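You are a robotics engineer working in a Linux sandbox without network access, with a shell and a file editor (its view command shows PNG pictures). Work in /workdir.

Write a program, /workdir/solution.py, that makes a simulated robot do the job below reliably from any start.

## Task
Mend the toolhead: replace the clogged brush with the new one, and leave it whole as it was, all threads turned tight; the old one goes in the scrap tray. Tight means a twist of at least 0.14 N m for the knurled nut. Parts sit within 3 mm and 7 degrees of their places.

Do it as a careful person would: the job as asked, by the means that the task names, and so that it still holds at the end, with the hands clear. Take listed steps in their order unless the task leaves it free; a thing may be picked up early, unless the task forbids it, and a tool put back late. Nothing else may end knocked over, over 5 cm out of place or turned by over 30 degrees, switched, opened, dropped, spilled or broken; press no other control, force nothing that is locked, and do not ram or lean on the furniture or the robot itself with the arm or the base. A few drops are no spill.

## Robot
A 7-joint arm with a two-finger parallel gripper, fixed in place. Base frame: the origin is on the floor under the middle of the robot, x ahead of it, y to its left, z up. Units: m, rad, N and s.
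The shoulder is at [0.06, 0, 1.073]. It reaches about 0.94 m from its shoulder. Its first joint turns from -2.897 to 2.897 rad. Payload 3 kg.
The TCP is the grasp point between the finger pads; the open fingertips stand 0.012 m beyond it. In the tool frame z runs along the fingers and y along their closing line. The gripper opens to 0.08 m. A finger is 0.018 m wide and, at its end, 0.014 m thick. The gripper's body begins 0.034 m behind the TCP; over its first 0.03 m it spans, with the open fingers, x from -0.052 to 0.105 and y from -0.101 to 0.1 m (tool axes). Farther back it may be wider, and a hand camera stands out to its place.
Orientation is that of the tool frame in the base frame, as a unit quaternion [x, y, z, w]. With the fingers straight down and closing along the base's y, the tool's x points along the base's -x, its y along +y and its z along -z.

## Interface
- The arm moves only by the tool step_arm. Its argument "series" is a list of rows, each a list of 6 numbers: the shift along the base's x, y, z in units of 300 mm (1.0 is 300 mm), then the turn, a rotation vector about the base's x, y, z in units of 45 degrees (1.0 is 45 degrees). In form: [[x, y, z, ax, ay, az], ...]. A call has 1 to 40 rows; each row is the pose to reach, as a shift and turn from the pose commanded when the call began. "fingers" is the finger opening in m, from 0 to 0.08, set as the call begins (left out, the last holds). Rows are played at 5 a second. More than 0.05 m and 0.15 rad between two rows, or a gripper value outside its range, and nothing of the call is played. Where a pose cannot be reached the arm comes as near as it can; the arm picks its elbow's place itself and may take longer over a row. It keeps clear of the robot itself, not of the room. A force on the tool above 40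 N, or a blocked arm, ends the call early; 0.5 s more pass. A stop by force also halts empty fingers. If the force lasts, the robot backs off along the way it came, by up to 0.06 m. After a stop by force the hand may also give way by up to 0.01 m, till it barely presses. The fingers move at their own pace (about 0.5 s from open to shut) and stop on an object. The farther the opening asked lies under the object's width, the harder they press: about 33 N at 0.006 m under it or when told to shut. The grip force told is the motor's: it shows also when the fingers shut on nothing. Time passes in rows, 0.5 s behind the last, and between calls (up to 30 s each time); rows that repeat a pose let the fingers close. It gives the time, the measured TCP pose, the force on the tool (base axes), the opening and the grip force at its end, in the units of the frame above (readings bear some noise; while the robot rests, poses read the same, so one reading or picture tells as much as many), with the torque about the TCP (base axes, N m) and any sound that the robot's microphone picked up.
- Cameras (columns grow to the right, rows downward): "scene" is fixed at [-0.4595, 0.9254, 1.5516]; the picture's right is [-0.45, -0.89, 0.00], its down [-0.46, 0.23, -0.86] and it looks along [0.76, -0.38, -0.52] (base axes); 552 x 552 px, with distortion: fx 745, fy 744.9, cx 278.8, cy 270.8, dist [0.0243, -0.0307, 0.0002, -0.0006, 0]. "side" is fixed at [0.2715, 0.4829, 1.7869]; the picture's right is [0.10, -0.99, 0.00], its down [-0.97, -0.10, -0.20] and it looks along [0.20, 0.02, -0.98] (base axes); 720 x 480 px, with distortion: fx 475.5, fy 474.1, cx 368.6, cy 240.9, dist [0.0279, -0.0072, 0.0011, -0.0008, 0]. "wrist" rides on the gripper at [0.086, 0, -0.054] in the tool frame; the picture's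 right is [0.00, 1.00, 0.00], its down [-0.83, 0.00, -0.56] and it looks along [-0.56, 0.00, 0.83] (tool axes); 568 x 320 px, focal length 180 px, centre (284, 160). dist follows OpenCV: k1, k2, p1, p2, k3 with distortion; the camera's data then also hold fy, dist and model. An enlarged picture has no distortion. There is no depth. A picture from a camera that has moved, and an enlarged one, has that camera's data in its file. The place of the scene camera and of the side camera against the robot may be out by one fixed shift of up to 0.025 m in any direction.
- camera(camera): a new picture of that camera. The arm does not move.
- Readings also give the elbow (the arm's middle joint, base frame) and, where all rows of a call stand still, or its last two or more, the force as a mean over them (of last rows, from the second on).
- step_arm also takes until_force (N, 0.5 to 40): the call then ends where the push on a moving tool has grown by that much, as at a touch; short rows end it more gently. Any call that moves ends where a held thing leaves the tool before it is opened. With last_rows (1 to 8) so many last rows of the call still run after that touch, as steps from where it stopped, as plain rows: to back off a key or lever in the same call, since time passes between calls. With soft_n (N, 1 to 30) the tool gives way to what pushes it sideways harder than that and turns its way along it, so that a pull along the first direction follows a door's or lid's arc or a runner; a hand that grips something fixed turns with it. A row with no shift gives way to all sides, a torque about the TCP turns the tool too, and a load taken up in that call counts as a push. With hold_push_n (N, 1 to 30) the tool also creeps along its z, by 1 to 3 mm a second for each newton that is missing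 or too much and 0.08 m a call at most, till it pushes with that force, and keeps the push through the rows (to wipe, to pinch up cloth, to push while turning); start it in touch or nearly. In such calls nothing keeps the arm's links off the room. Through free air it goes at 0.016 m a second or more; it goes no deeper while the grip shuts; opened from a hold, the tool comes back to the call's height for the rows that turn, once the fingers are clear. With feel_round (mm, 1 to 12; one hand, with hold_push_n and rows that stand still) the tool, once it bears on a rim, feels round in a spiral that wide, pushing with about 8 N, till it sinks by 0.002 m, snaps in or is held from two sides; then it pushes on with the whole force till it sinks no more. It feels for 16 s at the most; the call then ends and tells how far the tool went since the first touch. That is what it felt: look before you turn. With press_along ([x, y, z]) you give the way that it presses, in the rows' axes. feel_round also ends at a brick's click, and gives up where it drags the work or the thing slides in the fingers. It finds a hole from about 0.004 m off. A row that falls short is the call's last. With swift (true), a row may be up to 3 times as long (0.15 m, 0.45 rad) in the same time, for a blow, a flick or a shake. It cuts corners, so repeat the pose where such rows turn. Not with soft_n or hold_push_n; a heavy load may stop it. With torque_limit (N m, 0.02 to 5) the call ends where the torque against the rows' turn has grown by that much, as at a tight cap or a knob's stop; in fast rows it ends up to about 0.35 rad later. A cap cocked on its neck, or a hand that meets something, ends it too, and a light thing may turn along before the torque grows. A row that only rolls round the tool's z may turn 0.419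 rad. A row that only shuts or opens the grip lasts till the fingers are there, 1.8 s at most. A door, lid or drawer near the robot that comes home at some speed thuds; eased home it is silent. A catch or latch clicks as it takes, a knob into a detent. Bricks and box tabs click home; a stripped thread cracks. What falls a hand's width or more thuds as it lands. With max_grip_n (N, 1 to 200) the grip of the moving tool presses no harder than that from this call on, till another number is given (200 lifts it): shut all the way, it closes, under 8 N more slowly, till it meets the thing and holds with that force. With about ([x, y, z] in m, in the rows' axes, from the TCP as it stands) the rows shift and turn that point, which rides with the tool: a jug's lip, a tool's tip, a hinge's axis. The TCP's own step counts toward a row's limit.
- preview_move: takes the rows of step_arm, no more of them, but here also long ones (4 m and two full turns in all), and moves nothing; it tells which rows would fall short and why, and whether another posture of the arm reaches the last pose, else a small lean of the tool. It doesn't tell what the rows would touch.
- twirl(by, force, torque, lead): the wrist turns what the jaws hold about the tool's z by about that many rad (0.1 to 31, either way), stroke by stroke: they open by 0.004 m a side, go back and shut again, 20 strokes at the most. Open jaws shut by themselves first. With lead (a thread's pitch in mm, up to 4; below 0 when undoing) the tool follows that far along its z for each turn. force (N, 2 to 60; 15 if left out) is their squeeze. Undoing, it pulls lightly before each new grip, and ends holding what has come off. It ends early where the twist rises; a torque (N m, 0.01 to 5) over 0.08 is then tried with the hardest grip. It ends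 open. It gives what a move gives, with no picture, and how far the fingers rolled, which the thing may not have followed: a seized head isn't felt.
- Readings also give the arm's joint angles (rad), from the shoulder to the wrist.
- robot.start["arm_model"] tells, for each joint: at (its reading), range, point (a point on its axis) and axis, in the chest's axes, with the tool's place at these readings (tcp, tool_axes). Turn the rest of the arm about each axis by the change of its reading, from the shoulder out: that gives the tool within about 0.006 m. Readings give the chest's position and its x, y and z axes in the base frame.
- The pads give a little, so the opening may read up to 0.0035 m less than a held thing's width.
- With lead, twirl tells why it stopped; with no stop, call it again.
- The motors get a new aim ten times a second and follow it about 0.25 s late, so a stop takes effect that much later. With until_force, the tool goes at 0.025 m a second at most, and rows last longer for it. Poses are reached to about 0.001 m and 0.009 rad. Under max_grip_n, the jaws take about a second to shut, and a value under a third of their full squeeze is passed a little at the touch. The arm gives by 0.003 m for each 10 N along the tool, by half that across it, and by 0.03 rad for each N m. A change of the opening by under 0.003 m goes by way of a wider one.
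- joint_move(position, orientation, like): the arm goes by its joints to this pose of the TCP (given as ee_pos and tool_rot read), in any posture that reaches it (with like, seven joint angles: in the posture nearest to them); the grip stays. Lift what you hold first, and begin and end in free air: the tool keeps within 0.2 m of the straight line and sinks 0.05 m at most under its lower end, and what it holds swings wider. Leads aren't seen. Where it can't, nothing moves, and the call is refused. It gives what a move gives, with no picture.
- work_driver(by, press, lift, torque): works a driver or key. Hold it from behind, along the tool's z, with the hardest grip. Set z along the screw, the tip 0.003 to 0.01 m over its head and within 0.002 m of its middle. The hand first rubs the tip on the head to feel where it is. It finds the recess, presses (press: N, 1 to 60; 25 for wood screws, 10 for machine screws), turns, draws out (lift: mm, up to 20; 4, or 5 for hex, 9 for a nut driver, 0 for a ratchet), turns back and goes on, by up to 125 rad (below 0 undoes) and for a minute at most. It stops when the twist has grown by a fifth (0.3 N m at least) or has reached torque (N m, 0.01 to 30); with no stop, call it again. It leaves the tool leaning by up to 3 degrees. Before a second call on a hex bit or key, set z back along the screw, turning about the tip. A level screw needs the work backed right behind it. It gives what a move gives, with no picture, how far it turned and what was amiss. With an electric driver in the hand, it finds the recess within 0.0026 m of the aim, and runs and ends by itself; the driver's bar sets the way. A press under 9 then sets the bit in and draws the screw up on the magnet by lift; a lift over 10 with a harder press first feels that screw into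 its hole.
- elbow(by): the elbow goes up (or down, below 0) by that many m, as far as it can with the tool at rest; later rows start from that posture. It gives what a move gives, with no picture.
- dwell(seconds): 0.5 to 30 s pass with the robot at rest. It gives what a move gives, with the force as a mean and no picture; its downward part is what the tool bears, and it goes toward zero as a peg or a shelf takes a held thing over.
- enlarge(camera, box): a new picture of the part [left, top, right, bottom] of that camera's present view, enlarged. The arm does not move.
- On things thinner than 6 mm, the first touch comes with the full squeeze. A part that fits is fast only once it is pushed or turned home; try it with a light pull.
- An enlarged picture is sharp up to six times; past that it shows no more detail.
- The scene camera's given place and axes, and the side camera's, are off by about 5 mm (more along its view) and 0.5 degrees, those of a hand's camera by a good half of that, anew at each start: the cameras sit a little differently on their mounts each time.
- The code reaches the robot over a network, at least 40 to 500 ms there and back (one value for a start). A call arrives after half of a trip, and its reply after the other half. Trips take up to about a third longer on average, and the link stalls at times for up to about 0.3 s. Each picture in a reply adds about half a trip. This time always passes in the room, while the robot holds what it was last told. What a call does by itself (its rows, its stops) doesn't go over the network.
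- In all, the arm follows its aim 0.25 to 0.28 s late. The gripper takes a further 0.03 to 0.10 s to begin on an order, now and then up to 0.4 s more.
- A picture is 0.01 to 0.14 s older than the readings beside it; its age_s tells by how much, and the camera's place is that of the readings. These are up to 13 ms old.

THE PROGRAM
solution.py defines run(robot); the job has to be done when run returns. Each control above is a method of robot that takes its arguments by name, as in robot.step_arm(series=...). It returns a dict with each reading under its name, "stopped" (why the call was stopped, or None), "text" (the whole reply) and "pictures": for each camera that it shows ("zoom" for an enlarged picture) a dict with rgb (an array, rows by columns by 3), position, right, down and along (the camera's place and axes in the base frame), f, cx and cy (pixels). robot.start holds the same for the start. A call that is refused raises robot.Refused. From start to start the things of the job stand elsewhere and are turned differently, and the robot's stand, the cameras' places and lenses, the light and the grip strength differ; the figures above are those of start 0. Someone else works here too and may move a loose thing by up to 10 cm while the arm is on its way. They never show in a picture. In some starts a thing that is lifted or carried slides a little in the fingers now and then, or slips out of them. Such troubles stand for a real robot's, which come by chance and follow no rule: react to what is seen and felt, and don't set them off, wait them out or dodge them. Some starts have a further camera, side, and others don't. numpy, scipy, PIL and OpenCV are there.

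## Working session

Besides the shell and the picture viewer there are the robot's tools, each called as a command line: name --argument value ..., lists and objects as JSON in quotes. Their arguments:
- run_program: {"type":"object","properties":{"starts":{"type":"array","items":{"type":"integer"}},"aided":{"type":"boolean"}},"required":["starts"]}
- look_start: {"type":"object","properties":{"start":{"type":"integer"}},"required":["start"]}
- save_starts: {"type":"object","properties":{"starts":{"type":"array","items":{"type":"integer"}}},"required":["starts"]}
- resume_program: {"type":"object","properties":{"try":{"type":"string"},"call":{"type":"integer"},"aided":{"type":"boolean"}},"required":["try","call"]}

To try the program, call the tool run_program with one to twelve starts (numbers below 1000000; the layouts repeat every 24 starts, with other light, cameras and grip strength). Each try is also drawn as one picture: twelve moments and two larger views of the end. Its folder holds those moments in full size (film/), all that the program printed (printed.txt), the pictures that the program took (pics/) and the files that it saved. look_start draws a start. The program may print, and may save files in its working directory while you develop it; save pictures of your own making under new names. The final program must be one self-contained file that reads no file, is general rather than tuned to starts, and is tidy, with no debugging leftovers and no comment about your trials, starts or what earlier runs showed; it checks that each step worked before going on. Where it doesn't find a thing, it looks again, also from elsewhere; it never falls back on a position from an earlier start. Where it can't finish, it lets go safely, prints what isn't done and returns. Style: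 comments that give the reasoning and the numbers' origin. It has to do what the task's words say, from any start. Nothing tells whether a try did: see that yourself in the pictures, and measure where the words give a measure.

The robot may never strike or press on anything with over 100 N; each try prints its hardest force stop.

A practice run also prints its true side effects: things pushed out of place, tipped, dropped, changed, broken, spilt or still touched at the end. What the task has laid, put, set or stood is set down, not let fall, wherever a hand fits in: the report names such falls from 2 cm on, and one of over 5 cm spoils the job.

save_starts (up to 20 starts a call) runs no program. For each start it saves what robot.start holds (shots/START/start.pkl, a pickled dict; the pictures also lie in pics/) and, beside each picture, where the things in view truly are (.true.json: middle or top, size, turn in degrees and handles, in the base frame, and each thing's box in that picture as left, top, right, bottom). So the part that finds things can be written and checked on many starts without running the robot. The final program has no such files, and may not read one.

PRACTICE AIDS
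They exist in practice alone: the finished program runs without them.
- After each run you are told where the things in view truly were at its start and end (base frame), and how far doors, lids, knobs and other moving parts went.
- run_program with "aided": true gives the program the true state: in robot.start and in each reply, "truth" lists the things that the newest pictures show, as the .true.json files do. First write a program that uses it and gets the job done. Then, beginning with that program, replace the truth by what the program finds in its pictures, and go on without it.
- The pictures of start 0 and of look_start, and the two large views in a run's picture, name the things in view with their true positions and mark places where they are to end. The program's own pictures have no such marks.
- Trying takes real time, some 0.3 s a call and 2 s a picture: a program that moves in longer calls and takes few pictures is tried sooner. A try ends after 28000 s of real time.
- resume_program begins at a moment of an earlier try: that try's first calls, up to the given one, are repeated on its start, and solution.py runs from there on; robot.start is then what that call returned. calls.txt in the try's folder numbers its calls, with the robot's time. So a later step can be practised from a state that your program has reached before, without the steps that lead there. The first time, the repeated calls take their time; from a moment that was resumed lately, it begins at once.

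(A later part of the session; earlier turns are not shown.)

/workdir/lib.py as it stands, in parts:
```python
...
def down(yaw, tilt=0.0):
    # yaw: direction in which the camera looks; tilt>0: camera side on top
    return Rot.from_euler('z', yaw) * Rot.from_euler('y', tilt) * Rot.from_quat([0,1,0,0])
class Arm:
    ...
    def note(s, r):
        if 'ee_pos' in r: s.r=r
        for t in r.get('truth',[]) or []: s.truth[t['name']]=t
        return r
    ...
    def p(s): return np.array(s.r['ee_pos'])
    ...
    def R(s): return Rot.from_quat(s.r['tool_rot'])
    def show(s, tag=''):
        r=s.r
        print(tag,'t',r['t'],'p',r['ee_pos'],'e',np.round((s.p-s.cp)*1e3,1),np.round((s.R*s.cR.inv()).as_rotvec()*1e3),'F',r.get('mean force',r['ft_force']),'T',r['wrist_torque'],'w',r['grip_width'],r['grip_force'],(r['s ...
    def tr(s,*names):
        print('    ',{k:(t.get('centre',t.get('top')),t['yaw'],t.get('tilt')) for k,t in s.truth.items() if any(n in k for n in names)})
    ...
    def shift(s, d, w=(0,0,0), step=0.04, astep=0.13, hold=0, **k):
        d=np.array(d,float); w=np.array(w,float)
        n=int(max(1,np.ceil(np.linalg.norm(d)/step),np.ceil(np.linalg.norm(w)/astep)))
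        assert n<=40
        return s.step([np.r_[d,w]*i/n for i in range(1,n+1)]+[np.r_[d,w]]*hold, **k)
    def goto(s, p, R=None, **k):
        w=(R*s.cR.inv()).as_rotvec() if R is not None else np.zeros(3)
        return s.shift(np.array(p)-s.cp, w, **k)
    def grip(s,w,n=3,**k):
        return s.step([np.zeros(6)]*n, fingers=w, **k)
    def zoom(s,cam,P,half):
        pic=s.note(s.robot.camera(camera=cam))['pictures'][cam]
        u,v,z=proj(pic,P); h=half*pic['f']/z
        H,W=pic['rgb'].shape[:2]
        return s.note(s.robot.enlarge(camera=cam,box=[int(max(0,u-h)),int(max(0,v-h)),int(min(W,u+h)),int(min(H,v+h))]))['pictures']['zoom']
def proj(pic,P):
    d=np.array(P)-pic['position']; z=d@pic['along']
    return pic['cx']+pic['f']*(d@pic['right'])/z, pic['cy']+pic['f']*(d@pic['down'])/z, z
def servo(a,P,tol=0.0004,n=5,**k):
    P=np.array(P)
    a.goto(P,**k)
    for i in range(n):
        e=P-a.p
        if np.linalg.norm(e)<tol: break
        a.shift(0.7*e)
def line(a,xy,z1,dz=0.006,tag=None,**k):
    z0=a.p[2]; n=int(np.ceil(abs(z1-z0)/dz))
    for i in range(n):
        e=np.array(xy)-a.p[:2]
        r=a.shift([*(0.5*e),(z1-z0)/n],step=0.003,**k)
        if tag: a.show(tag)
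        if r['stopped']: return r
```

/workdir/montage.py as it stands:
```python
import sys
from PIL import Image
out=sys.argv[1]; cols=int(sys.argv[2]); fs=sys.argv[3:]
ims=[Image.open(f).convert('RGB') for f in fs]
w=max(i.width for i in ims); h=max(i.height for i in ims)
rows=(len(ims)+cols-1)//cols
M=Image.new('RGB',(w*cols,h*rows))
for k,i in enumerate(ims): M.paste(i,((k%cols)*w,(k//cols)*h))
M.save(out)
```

View /tmp/v/a.png

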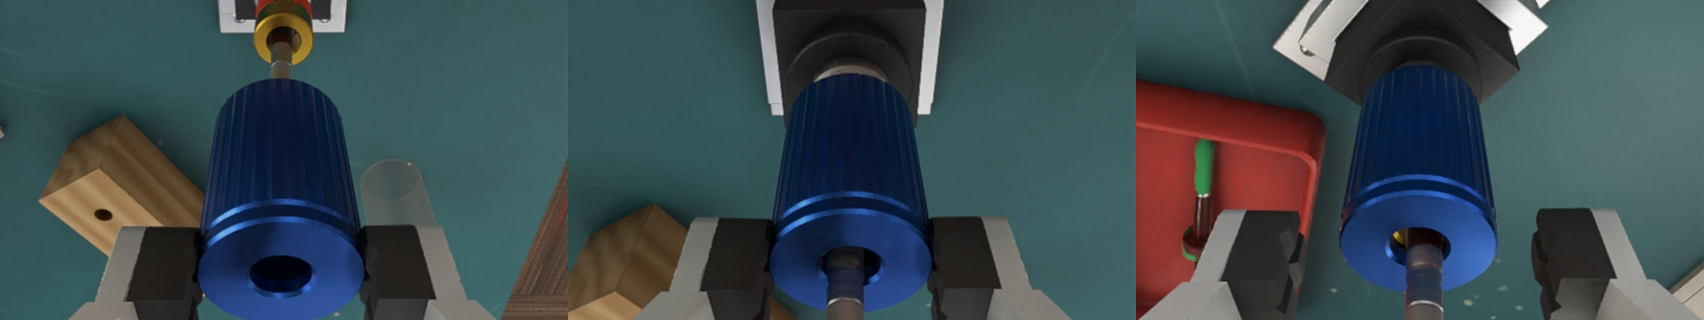

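```bash
cd /workdir
cat > e1.py <<'EOF'
def run(robot):
    a=Arm(robot)
    a.goto([0.438,0.509,0.8615]); a.grip(0,n=5); a.show('grip')
    for i in range(8):
        a.shift([0,0,0],[0,0,-0.006],hold=1); a.show('tw')
    a.grip(0.05); a.tr('nut')
    a.shift([0,0,0.1])
    x,y=0.258,0.58; R=down(np.radians(60))
    a.goto([0.35,0.55,0.96],down(np.radians(30)));a.goto([x,y,0.90],R,fingers=0.08);  
    a.zoom('wrist',[x,y,0.80],0.06)
    a.goto([x,y,0.831],step=0.004,until_force=3); servo(a,[x,y,0.831]); a.show('cap')
    a.grip(0,n=5); a.show('grip'); a.tr('cap')
    a.shift([0,0,0.18]); a.tr('cap')
    x,y=0.438,0.509
    a.goto([x,y,1.01],down(np.radians(45))); servo(a,[x,y,1.0]); a.tr('cap','body')
    a.zoom('wrist',[x,y,0.91],0.04)
    line(a,[x,y],0.88,dz=0.02,tag='dn',until_force=3); a.tr('cap','body')
    for i in range(8):
        a.shift([0,0,-0.001],hold=2); a.show('push'); a.tr('cap')
        if a.r['mean force'][2]>15: break
    a.shift([0,0,0.003],hold=2); a.show('pull')
    for i in range(4):
        a.shift([0,0,0.001],hold=2); a.show('pull'); a.tr('cap','body')
    a.shift([0,0,-0.006],step=0.001,until_force=3); a.show('back')
    a.grip(0.08); a.shift([0,0,0.1])
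    a.zoom('scene',[x,y,0.84],0.08)
EOF
cat lib.py e1.py > solution.py
```

```text
(no output)
```

resume_program --try "013_start2" --call 214 --aided true

```text
start 2: the program ran to its end; ended at 544 s after 56 calls; force stops 0; side effects: none; picture: runs/014_start2/film.png
truly, at the start (base frame, m): new brush middle [0.406, 0.696, 0.806], turned -13.0 degrees; knurled nut middle [0.438, 0.509, 0.834], turned -45.0 degrees; storage cap middle [0.438, 0.509, 0.849], turned -45.0 degrees; clogged brush middle [0.438, 0.509, 0.832], turned -45.0 degrees; scrap tray top [0.559, 0.382, 0.744], turned -18.0 degrees
truly, at the end (base frame, m): new brush middle [0.439, 0.51, 0.832], turned -33.0 degrees; brass sleeve middle [0.439, 0.51, 0.846], turned -177.0 degrees; knurled nut middle [0.438, 0.509, 0.834], turned -53.0 degrees; storage cap middle [0.438, 0.51, 0.85], turned -60.0 degrees; clogged brush middle [0.555, 0.383, 0.752], turned -139.0 degrees; scrap tray top [0.559, 0.382, 0.744], turned -18.0 degrees; toolhead body middle [0.438, 0.509, 0.783], turned -46.0 degrees; scrap tray middle [0.559, 0.382, 0.755], turned -18.0 degrees; brush block middle [0.372, 0.705, 0.766], turned -13.0 degrees; leaflet middle [0.708, 0.722, 0.873], turned -27.0 degrees
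01, 0.0, 0.03] w 0.0421 25.5  
     {'storage cap': ([0.439, 0.51, 0.854], -60.0, 0)}
push t 524.7 p [0.4384, 0.5091, 0.8887] e [ 0.5 -0.  -0.5] [-3.  3.  0.] F [-0.29, 0.01, -0.18] T [-0.04, -0.06, -0.01] w 0.0421 24.8  
     {'storage cap': ([0.439, 0.51, 0.852], -60.0, 0)}
push t 526.0 p [0.4382, 0.5092, 0.8877] e [ 0.3  0.1 -0.5] [-3.  3.  0.] F [-0.41, 0.1, -0.78] T [-0.02, 0.05, -0.03] w 0.0421 25.3  
     {'storage cap': ([0.439, 0.51, 0.851], -60.0, 0)}
push t 527.4 p [0.438, 0.5091, 0.8865] e [ 0.1 -0.  -0.7] [-3.  3.  0.] F [-0.17, -0.2, -0.48] T [-0.04, 0.02, -0.02] w 0.0421 25.0  
     {'storage cap': ([0.439, 0.51, 0.85], -60.0, 0)}
push t 528.8 p [0.438, 0.5091, 0.8865] e [ 0.1 -0.   0.3] [-3.  3.  0.] F [-0.12, -0.2, -0.51] T [0.0, -0.02, 0.0] w 0.0421 24.6  
     {'storage cap': ([0.439, 0.51, 0.85], -60.0, 0)}
push t 530.2 p [0.4381, 0.5091, 0.8864] e [ 0.2 -0.   1.2] [-1.  2.  0.] F [-0.51, -0.62, 2.18] T [-0.02, -0.01, 0.02] w 0.0421 25.0  
     {'storage cap': ([0.439, 0.51, 0.85], -60.0, 0)}
push t 531.5 p [0.4381, 0.5092, 0.8863] e [0.2 0.1 2.1] [-3.  3.  0.] F [-0.06, -0.08, 4.44] T [-0.02, -0.01, -0.02] w 0.0421 24.5  
     {'storage cap': ([0.439, 0.51, 0.85], -60.0, 0)}
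pull t 532.9 p [0.4384, 0.509, 0.8872] e [ 0.5 -0.1 -0. ] [-3.  3.  0.] F [-0.24, -0.4, -0.62] T [-0.03, 0.01, 0.04] w 0.0421 25.2  
pull t 534.3 p [0.4384, 0.509, 0.8884] e [ 0.5 -0.1  0.2] [-3.  3.  0.] F [0.07, -0.35, -0.63] T [-0.01, 0.02, -0.01] w 0.0421 25.0  
     {'storage cap': ([0.439, 0.51, 0.852], -60.0, 0), 'toolhead body': ([0.438, 0.509, 0.783], -46.0, 0)}
pull t 535.7 p [0.438, 0.5097, 0.8888] e [ 0.1  0.6 -0.4] [-5.  2.  0.] F [0.15, -1.43, -0.82] T [-0.11, 0.0, -0.01] w 0.0421 24.6  
     {'storage cap': ([0.438, 0.51, 0.852], -60.0, 0), 'toolhead body': ([0.438, 0.509, 0.783], -46.0, 0)}
pull t 537.0 p [0.4382, 0.5096, 0.89] e [ 0.3  0.5 -0.2] [-3.  1.  0.] F [-0.18, -1.08, -0.52] T [-0.1, 0.0, 0.02] w 0.0421 25.2  
     {'storage cap': ([0.439, 0.51, 0.853], -60.0, 0), 'toolhead body': ([0.438, 0.509, 0.783], -46.0, 0)}
pull t 538.4 p [0.438, 0.5093, 0.8919] e [0.1 0.2 0.7] [-3.  1.  0.] F [0.14, -0.32, -0.56] T [0.0, 0.0, -0.05] w 0.0421 25.5  
     {'storage cap': ([0.439, 0.51, 0.855], -60.0, 0), 'toolhead body': ([0.438, 0.509, 0.783], -46.0, 0)}
back t 540.5 p [0.4383, 0.5092, 0.8868] e [0.4 0.1 0. ] [-3.  3.  2.] F [1.0, 0.5, -0.1] T [-0.01, 0.01, -0.02] w 0.0421 25.0 stopped in row 6: the force on the tool changed by as much as was aske
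```

```bash
cd /workdir; d=$(ls -d runs/* | tail -1); echo $d; cut -c1-180 $d/printed.txt | sed 's/ e \[[^]]*\]//' | head -32; python3 montage.py /tmp/v/a.png 3 $(ls $d/pics/*zoom.png | tail -3)
```

```text
runs/014_start2
grip t 470.6 p [0.4383, 0.5091, 0.8617] [0. 0. 0.] F [-0.36, -0.04, 0.06] T [0.02, 0.02, 0.02] w 0.0315 24.9  
tw t 471.7 p [0.4384, 0.5091, 0.8617] [-2.  0. -2.] F [0.3, 0.3, 0.7] T [-0.02, 0.0, 0.04] w 0.0315 24.8  
tw t 472.9 p [0.4383, 0.5091, 0.8617] [ 0.  0. -4.] F [1.1, -0.9, 0.8] T [-0.01, 0.02, 0.01] w 0.0315 25.0  
tw t 474.1 p [0.4384, 0.5091, 0.8617] [0. 0. 2.] F [-0.2, 0.1, 0.4] T [0.0, 0.0, 0.02] w 0.0315 25.1  
tw t 475.3 p [0.4384, 0.5091, 0.8617] [ 0.  0. -0.] F [0.8, -0.1, -0.2] T [-0.02, 0.02, 0.02] w 0.0315 25.0  
tw t 476.5 p [0.4384, 0.5091, 0.8617] [ 0.  0. -2.] F [-0.8, -0.6, -0.3] T [0.0, 0.04, 0.01] w 0.0315 25.4  
tw t 477.6 p [0.4384, 0.5091, 0.8617] [0. 0. 4.] F [0.6, 1.7, 0.4] T [0.03, 0.0, 0.04] w 0.0315 24.9  
tw t 478.8 p [0.438, 0.5089, 0.8617] [ 2. -4. -0.] F [2.3, 1.6, 3.1] T [0.04, -0.03, -0.01] w 0.0315 25.3  
tw t 480.0 p [0.4382, 0.509, 0.8617] [-0. -2.  4.] F [1.5, 1.5, 2.7] T [-0.04, 0.04, 0.14] w 0.0315 24.9  
     {'knurled nut': ([0.438, 0.509, 0.834], -53.0, 0)}
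cap t 495.0 p [0.2581, 0.5801, 0.8313] [-2. -4. -4.] F [-0.2, 0.1, -0.4] T [0.02, 0.0, -0.02] w 0.08 0.1  
grip t 496.9 p [0.2578, 0.5799, 0.8313] [-2. -4. -3.] F [-0.15, 0.16, 0.15] T [0.03, 0.01, -0.01] w 0.0421 24.9  
     {'storage cap': ([0.258, 0.58, 0.795], -45.0, 0)}
     {'storage cap': ([0.257, 0.579, 0.975], -45.0, 0)}
     {'storage cap': ([0.439, 0.51, 0.964], -60.0, 0), 'toolhead body': ([0.438, 0.509, 0.783], -46.0, 0)}
dn t 509.1 p [0.4383, 0.5081, 0.9832] [-3.  3.  0.] F [-0.1, -0.3, -0.3] T [-0.01, 0.02, 0.03] w 0.0421 24.8  
dn t 511.1 p [0.4379, 0.5091, 0.9655] [-3.  3.  0.] F [0.5, -0.9, -0.2] T [0.03, -0.01, 0.0] w 0.0421 24.6  
dn t 513.1 p [0.4384, 0.509, 0.9493] [-3.  3.  0.] F [0.4, -0.6, -0.5] T [-0.03, -0.02, -0.03] w 0.0421 25.0  
dn t 515.0 p [0.438, 0.5099, 0.9323] [-3.  3.  0.] F [-0.1, 0.4, 0.0] T [-0.05, 0.01, 0.02] w 0.0421 25.2  
dn t 517.0 p [0.4381, 0.5083, 0.9141] [-3.  3.  0.] F [-0.3, -0.3, -0.8] T [0.02, -0.02, 0.0] w 0.0421 24.7  
dn t 519.0 p [0.4386, 0.5087, 0.8984] [-3.  3.  0.] F [0.3, -0.1, -0.2] T [0.0, -0.02, -0.04] w 0.0421 24.7  
dn t 520.6 p [0.4388, 0.5086, 0.8922] [-1.  2.  0.] F [-0.3, 0.5, 0.0] T [-0.04, 0.02, 0.0] w 0.0421 25.2 stopped in row 4: the force on the tool changed by as m
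     {'storage cap': ([0.439, 0.509, 0.855], -60.0, 0), 'toolhead body': ([0.438, 0.509, 0.783], -46.0, 0)}
push t 521.9 p [0.4381, 0.5092, 0.8914] [-3.  1.  0.] F [-0.18, -0.58, -0.37] T [0.0, -0.01, 0.0] w 0.0421 25.3  
     {'storage cap': ([0.439, 0.51, 0.855], -60.0, 0)}
push t 523.3 p [0.4381, 0.5092, 0.8905] [-3.  3.  0.] F [-0.08, -0.01, -0.56] T [-0.01, 0.0, 0.03] w 0.0421 25.5  
     {'storage cap': ([0.439, 0.51, 0.854], -60.0, 0)}
push t 524.7 p [0.4384, 0.5091, 0.8887] [-3.  3.  0.] F [-0.29, 0.01, -0.18] T [-0.04, -0.06, -0.01] w 0.0421 24.8  
     {'storage cap': ([0.439, 0.51, 0.852], -60.0, 0)}
push t 526.0 p [0.4382, 0.5092, 0.8877] [-3.  3.  0.] F [-0.41, 0.1, -0.78] T [-0.02, 0.05, -0.03] w 0.0421 25.3  
     {'storage cap': ([0.439, 0.51, 0.851], -60.0, 0)}
push t 527.4 p [0.438, 0.5091, 0.8865] [-3.  3.  0.] F [-0.17, -0.2, -0.48] T [-0.04, 0.02, -0.02] w 0.0421 25.0  
```

View /tmp/v/a.png

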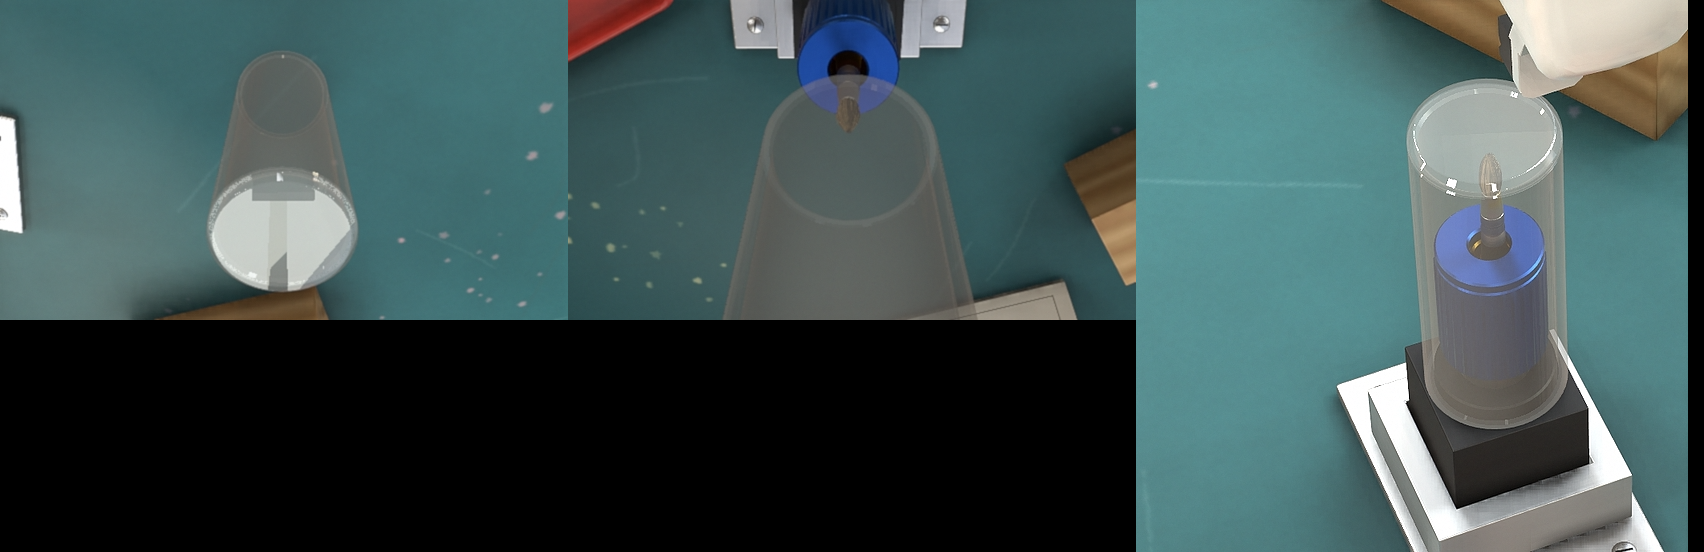

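```bash
cd /workdir; grep -n "531\.[0-9] s\|480\.[0-9] s" runs/014_start2/calls.txt; cat > e1.py <<'EOF'
def run(robot):
    a=Arm(robot)
    for i in range(12):
        a.shift([0,0,-0.001],hold=2); a.show('push'); 
        if a.r['mean force'][2]>28 or 'heard' in a.r: break
    a.tr('cap')
    for i in range(3):
        a.shift([0,0,-0.001],hold=2); a.show('push'); 
    a.goto([*a.cp[:2],a.p[2]],hold=2); a.show('ease')
    for i in range(4):
        a.shift([0,0,0.001],hold=2); a.show('pull'); 
    a.tr('cap','body')
    a.shift([0,0,-0.006],step=0.001,until_force=3); a.show('back')
    a.grip(0.08); a.shift([0,0,0.1])
EOF
cat lib.py e1.py > solution.py
```

```text
224:224 480.0 s step_arm
260:260 531.5 s step_arm
```

resume_program --try "014_start2" --call 260 --aided true

```text
start 2: the program ran to its end; ended at 559 s after 20 calls; force stops 0; side effects: none; picture: runs/015_start2/film.png
truly, at the start (base frame, m): new brush middle [0.406, 0.696, 0.806], turned -13.0 degrees; knurled nut middle [0.438, 0.509, 0.834], turned -45.0 degrees; storage cap middle [0.438, 0.509, 0.849], turned -45.0 degrees; clogged brush middle [0.438, 0.509, 0.832], turned -45.0 degrees; scrap tray top [0.559, 0.382, 0.744], turned -18.0 degrees
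truly, at the end (base frame, m): new brush middle [0.438, 0.509, 0.832], turned -32.0 degrees; knurled nut middle [0.438, 0.509, 0.834], turned -52.0 degrees; storage cap middle [0.438, 0.509, 0.849], turned -60.0 degrees; clogged brush middle [0.555, 0.383, 0.752], turned -139.0 degrees; scrap tray top [0.559, 0.382, 0.744], turned -18.0 degrees; toolhead body middle [0.438, 0.509, 0.783], turned -45.0 degrees; scrap tray middle [0.559, 0.382, 0.755], turned -18.0 degrees; brush block middle [0.372, 0.705, 0.766], turned -13.0 degrees; leaflet middle [0.708, 0.722, 0.873], turned -27.0 degrees
0.0421 25.0  
push t 534.2 p [0.4381, 0.5091, 0.8935] e [-0.1  0.   1.9] [ 1. -2.  0.] F [-2.66, -4.0, 17.04] T [-0.16, 0.1, 0.07] w 0.0421 24.6  
push t 535.6 p [0.4385, 0.5094, 0.8936] e [0.3 0.3 3. ] [ 1. -2.  0.] F [-2.83, -4.24, 17.59] T [-0.16, 0.09, 0.06] w 0.0421 25.1  
push t 536.9 p [0.4385, 0.5097, 0.8932] e [0.3 0.6 3.6] [ 2. -4.  0.] F [-1.8, -5.58, 20.09] T [-0.19, 0.06, 0.03] w 0.0421 24.7  
push t 538.3 p [0.4386, 0.5097, 0.8932] e [0.4 0.6 4.6] [ 3. -3.  0.] F [-2.09, -5.17, 20.62] T [-0.18, 0.06, 0.08] w 0.0421 24.6  
push t 539.7 p [0.4387, 0.5098, 0.8932] e [0.5 0.7 5.6] [ 4. -5.  0.] F [-2.45, -5.14, 22.19] T [-0.21, 0.05, 0.06] w 0.0421 25.1  
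push t 541.0 p [0.439, 0.5102, 0.8935] e [0.8 1.1 6.9] [ 5. -7.  0.] F [-3.06, -5.67, 25.7] T [-0.22, 0.08, 0.06] w 0.0421 24.9  
push t 542.4 p [0.4395, 0.5103, 0.8935] e [1.3 1.2 7.9] [ 9. -5.  0.] F [-3.72, -5.13, 27.82] T [-0.14, 0.13, 0.06] w 0.0421 24.4  
push t 543.8 p [0.4393, 0.5105, 0.8935] e [1.1 1.4 8.9] [ 8. -8.  0.] F [-2.49, -5.86, 29.25] T [-0.15, 0.0, 0.06] w 0.0421 24.5  
     {'storage cap': ([0.44, 0.511, 0.849], -60.0, 1)}
push t 545.1 p [0.4393, 0.5104, 0.8934] e [1.1 1.3 9.8] [  8. -10.   0.] F [-3.22, -5.51, 30.94] T [-0.15, -0.01, 0.04] w 0.0421 24.5  
push t 546.5 p [0.4394, 0.5104, 0.8934] e [ 1.2  1.3 10.8] [ 11. -11.   0.] F [-3.94, -5.77, 32.81] T [-0.11, 0.03, 0.05] w 0.0421 24.0  
push t 547.9 p [0.4396, 0.5105, 0.8932] e [ 1.4  1.4 11.6] [ 13. -10.   0.] F [-4.04, -6.02, 34.4] T [-0.09, -0.04, 0.04] w 0.0421 24.6  
ease t 549.3 p [0.4389, 0.5097, 0.893] e [ 0.7  0.6 -0.2] [10. -9. -2.] F [0.05, -0.56, 12.63] T [0.14, -0.21, -0.01] w 0.0421 24.6  
pull t 550.6 p [0.4384, 0.5096, 0.893] e [ 0.2  0.5 -1.2] [  9. -11.  -4.] F [1.0, -0.8, 10.87] T [0.16, -0.22, 0.02] w 0.0421 24.7  
pull t 552.0 p [0.4386, 0.5094, 0.8929] e [ 0.4  0.3 -2.3] [12. -8. -2.] F [0.0, 0.46, 9.31] T [0.26, -0.15, 0.0] w 0.0421 24.6  
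pull t 553.4 p [0.4384, 0.509, 0.8931] e [ 0.2 -0.1 -3.1] [12. -8. -2.] F [-0.16, 0.75, 7.08] T [0.2, -0.16, 0.03] w 0.0421 24.9  
pull t 554.8 p [0.4383, 0.5091, 0.8931] e [ 0.1  0.  -4.1] [ 9. -7. -2.] F [0.4, 0.42, 5.52] T [0.21, -0.2, -0.03] w 0.0421 25.1  
     {'storage cap': ([0.439, 0.51, 0.849], -60.0, 0), 'toolhead body': ([0.439, 0.509, 0.783], -45.0, 0)}
back t 556.1 p [0.4383, 0.509, 0.8932] e [ 0.1 -0.1  0. ] [ 9. -7. -2.] F [-0.2, -0.4, 0.7] T [0.1, -0.07, 0.01] w 0.0421 24.3 stopped in row 3: the force on the tool changed by as much as was aske
```

```bash
cd /workdir; d=$(ls -d runs/* | tail -1); echo $d; cut -c1-180 $d/printed.txt | head -4; cat > e1.py <<'EOF'
def run(robot):
    a=Arm(robot)
    for i in range(16):
        a.shift([0,0,0],[0,0,-0.008],hold=1); print(i, a.r['wrist_torque'][2], round(a.R.as_euler('zyx')[0],3), a.r.get('heard'), a.truth['knurled nut']['yaw'],a.truth['toolhead body']['yaw'])
EOF
cat lib.py e1.py > solution.py
```

```text
runs/015_start2
push t 532.8 p [0.4383, 0.5092, 0.8936] e [0.1 0.1 1. ] [ 1. -2.  0.] F [-2.88, -3.92, 15.42] T [-0.22, 0.12, 0.05] w 0.0421 25.0  
push t 534.2 p [0.4381, 0.5091, 0.8935] e [-0.1  0.   1.9] [ 1. -2.  0.] F [-2.66, -4.0, 17.04] T [-0.16, 0.1, 0.07] w 0.0421 24.6  
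push t 535.6 p [0.4385, 0.5094, 0.8936] e [0.3 0.3 3. ] [ 1. -2.  0.] F [-2.83, -4.24, 17.59] T [-0.16, 0.09, 0.06] w 0.0421 25.1  
push t 536.9 p [0.4385, 0.5097, 0.8932] e [0.3 0.6 3.6] [ 2. -4.  0.] F [-1.8, -5.58, 20.09] T [-0.19, 0.06, 0.03] w 0.0421 24.7  
```

resume_program --try "014_start2" --call 224 --aided true

```text
start 2: the program ran to its end; ended at 499 s after 16 calls; force stops 0; side effects: pen nut is still touched; picture: runs/016_start2/film.png
truly, at the start (base frame, m): new brush middle [0.406, 0.696, 0.806], turned -13.0 degrees; knurled nut middle [0.438, 0.509, 0.834], turned -45.0 degrees; storage cap middle [0.438, 0.509, 0.849], turned -45.0 degrees; clogged brush middle [0.438, 0.509, 0.832], turned -45.0 degrees; scrap tray top [0.559, 0.382, 0.744], turned -18.0 degrees
truly, at the end (base frame, m): new brush middle [0.439, 0.51, 0.832], turned -33.0 degrees; brass sleeve middle [0.439, 0.51, 0.846], turned -178.0 degrees; knurled nut middle [0.438, 0.509, 0.834], turned -53.0 degrees; storage cap middle [0.258, 0.58, 0.794], turned -45.0 degrees; clogged brush middle [0.555, 0.383, 0.752], turned -139.0 degrees; scrap tray top [0.559, 0.382, 0.744], turned -18.0 degrees; toolhead body middle [0.438, 0.509, 0.783], turned -46.0 degrees; scrap tray middle [0.559, 0.382, 0.755], turned -18.0 degrees; brush block middle [0.372, 0.705, 0.766], turned -13.0 degrees; leaflet middle [0.708, 0.722, 0.873], turned -27.0 degrees
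0 0.28 -2.863 None -53.0 -46.0
1 0.34 -2.855 None -53.0 -46.0
2 0.36 -2.848 None -53.0 -46.0
3 0.37 -2.841 None -53.0 -46.0
4 0.3 -2.828 None -53.0 -46.0
5 0.31 -2.82 None -53.0 -46.0
6 0.31 -2.812 None -53.0 -46.0
7 0.35 -2.804 None -53.0 -46.0
8 0.25 -2.794 None -53.0 -46.0
9 0.27 -2.786 None -53.0 -46.0
10 0.18 -2.777 None -53.0 -46.0
11 0.25 -2.777 None -53.0 -46.0
12 0.29 -2.768 None -53.0 -46.0
13 0.26 -2.757 None -53.0 -46.0
14 0.26 -2.747 None -53.0 -46.0
15 0.2 -2.739 None -53.0 -46.0
```

```bash
cd /workdir
cat >> lib.py <<'EOF'
MOUNT=np.array([0.086,0,-0.054]); MAX=np.array([[0,1,0],[-0.8269,0,-0.5623],[-0.5623,0,0.8269]])
def wz(a,P,half):
    R=a.R; ax=R.apply(MAX)
    pic=dict(position=a.p+R.apply(MOUNT),right=ax[0],down=ax[1],along=ax[2],f=180.,cx=284.,cy=160.)
    u,v,z=proj(pic,P); h=np.clip(half*180/z,27,160); w=h*568/320
    u=np.clip(u,w,568-w); v=np.clip(v,h,320-h)
    return a.note(a.robot.enlarge(camera='wrist',box=[int(u-w),int(v-h),int(u+w),int(v+h)]))['pictures']['zoom']
EOF
cat > e1.py <<'EOF'
import pickle
def run(robot):
    a=Arm(robot); D={'start':robot.start,'survey':[],'cal':[],'block':[]}
    sc=robot.start['pictures']['scene']
    P=sc['position']+sc['along']*(0.77-sc['position'][2])/sc['along'][2]
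    az=np.arctan2(P[1],P[0]); print('az',np.degrees(az),P)
    e=np.array([np.cos(az),np.sin(az),0]); l=np.array([-e[1],e[0],0])
    a.goto([*a.p[:2],1.12])
    for v in (-0.17,0.0,0.17):
        a.goto(0.55*e+v*l+[0,0,1.12],down(az,0.3)); a.show()
        D['survey'].append(a.note(robot.camera(camera='wrist'))['pictures']['wrist'])
    c=np.array(a.truth['storage cap']['centre']); x,y=c[:2]; az=np.arctan2(y,x)
    for yaw,z,t in ((-60,1.13,0.3),(-60,0.96,0),(20,0.96,0),(100,0.96,0),(180,0.96,0),(150,1.13,0.3)):
        a.goto([x,y,z],down(az+np.radians(yaw),t)); a.show(); print(a.r['joint angles'])
        D['cal'].append(wz(a,[x,y,0.79],0.085))
    b=np.array(a.truth['new brush']['centre']); az=np.arctan2(b[1],b[0])
    for yaw in (90,0):
        a.goto([b[0],b[1],1.0],down(az+np.radians(yaw)));a.goto([b[0],b[1],0.93]); a.show()
        D['block'].append(wz(a,[b[0],b[1],0.81],0.07))
    D['truth']=a.truth
    pickle.dump(D,open('data.pkl','wb'))
EOF
cat lib.py e1.py > solution.py
```

```text
(no output)
```

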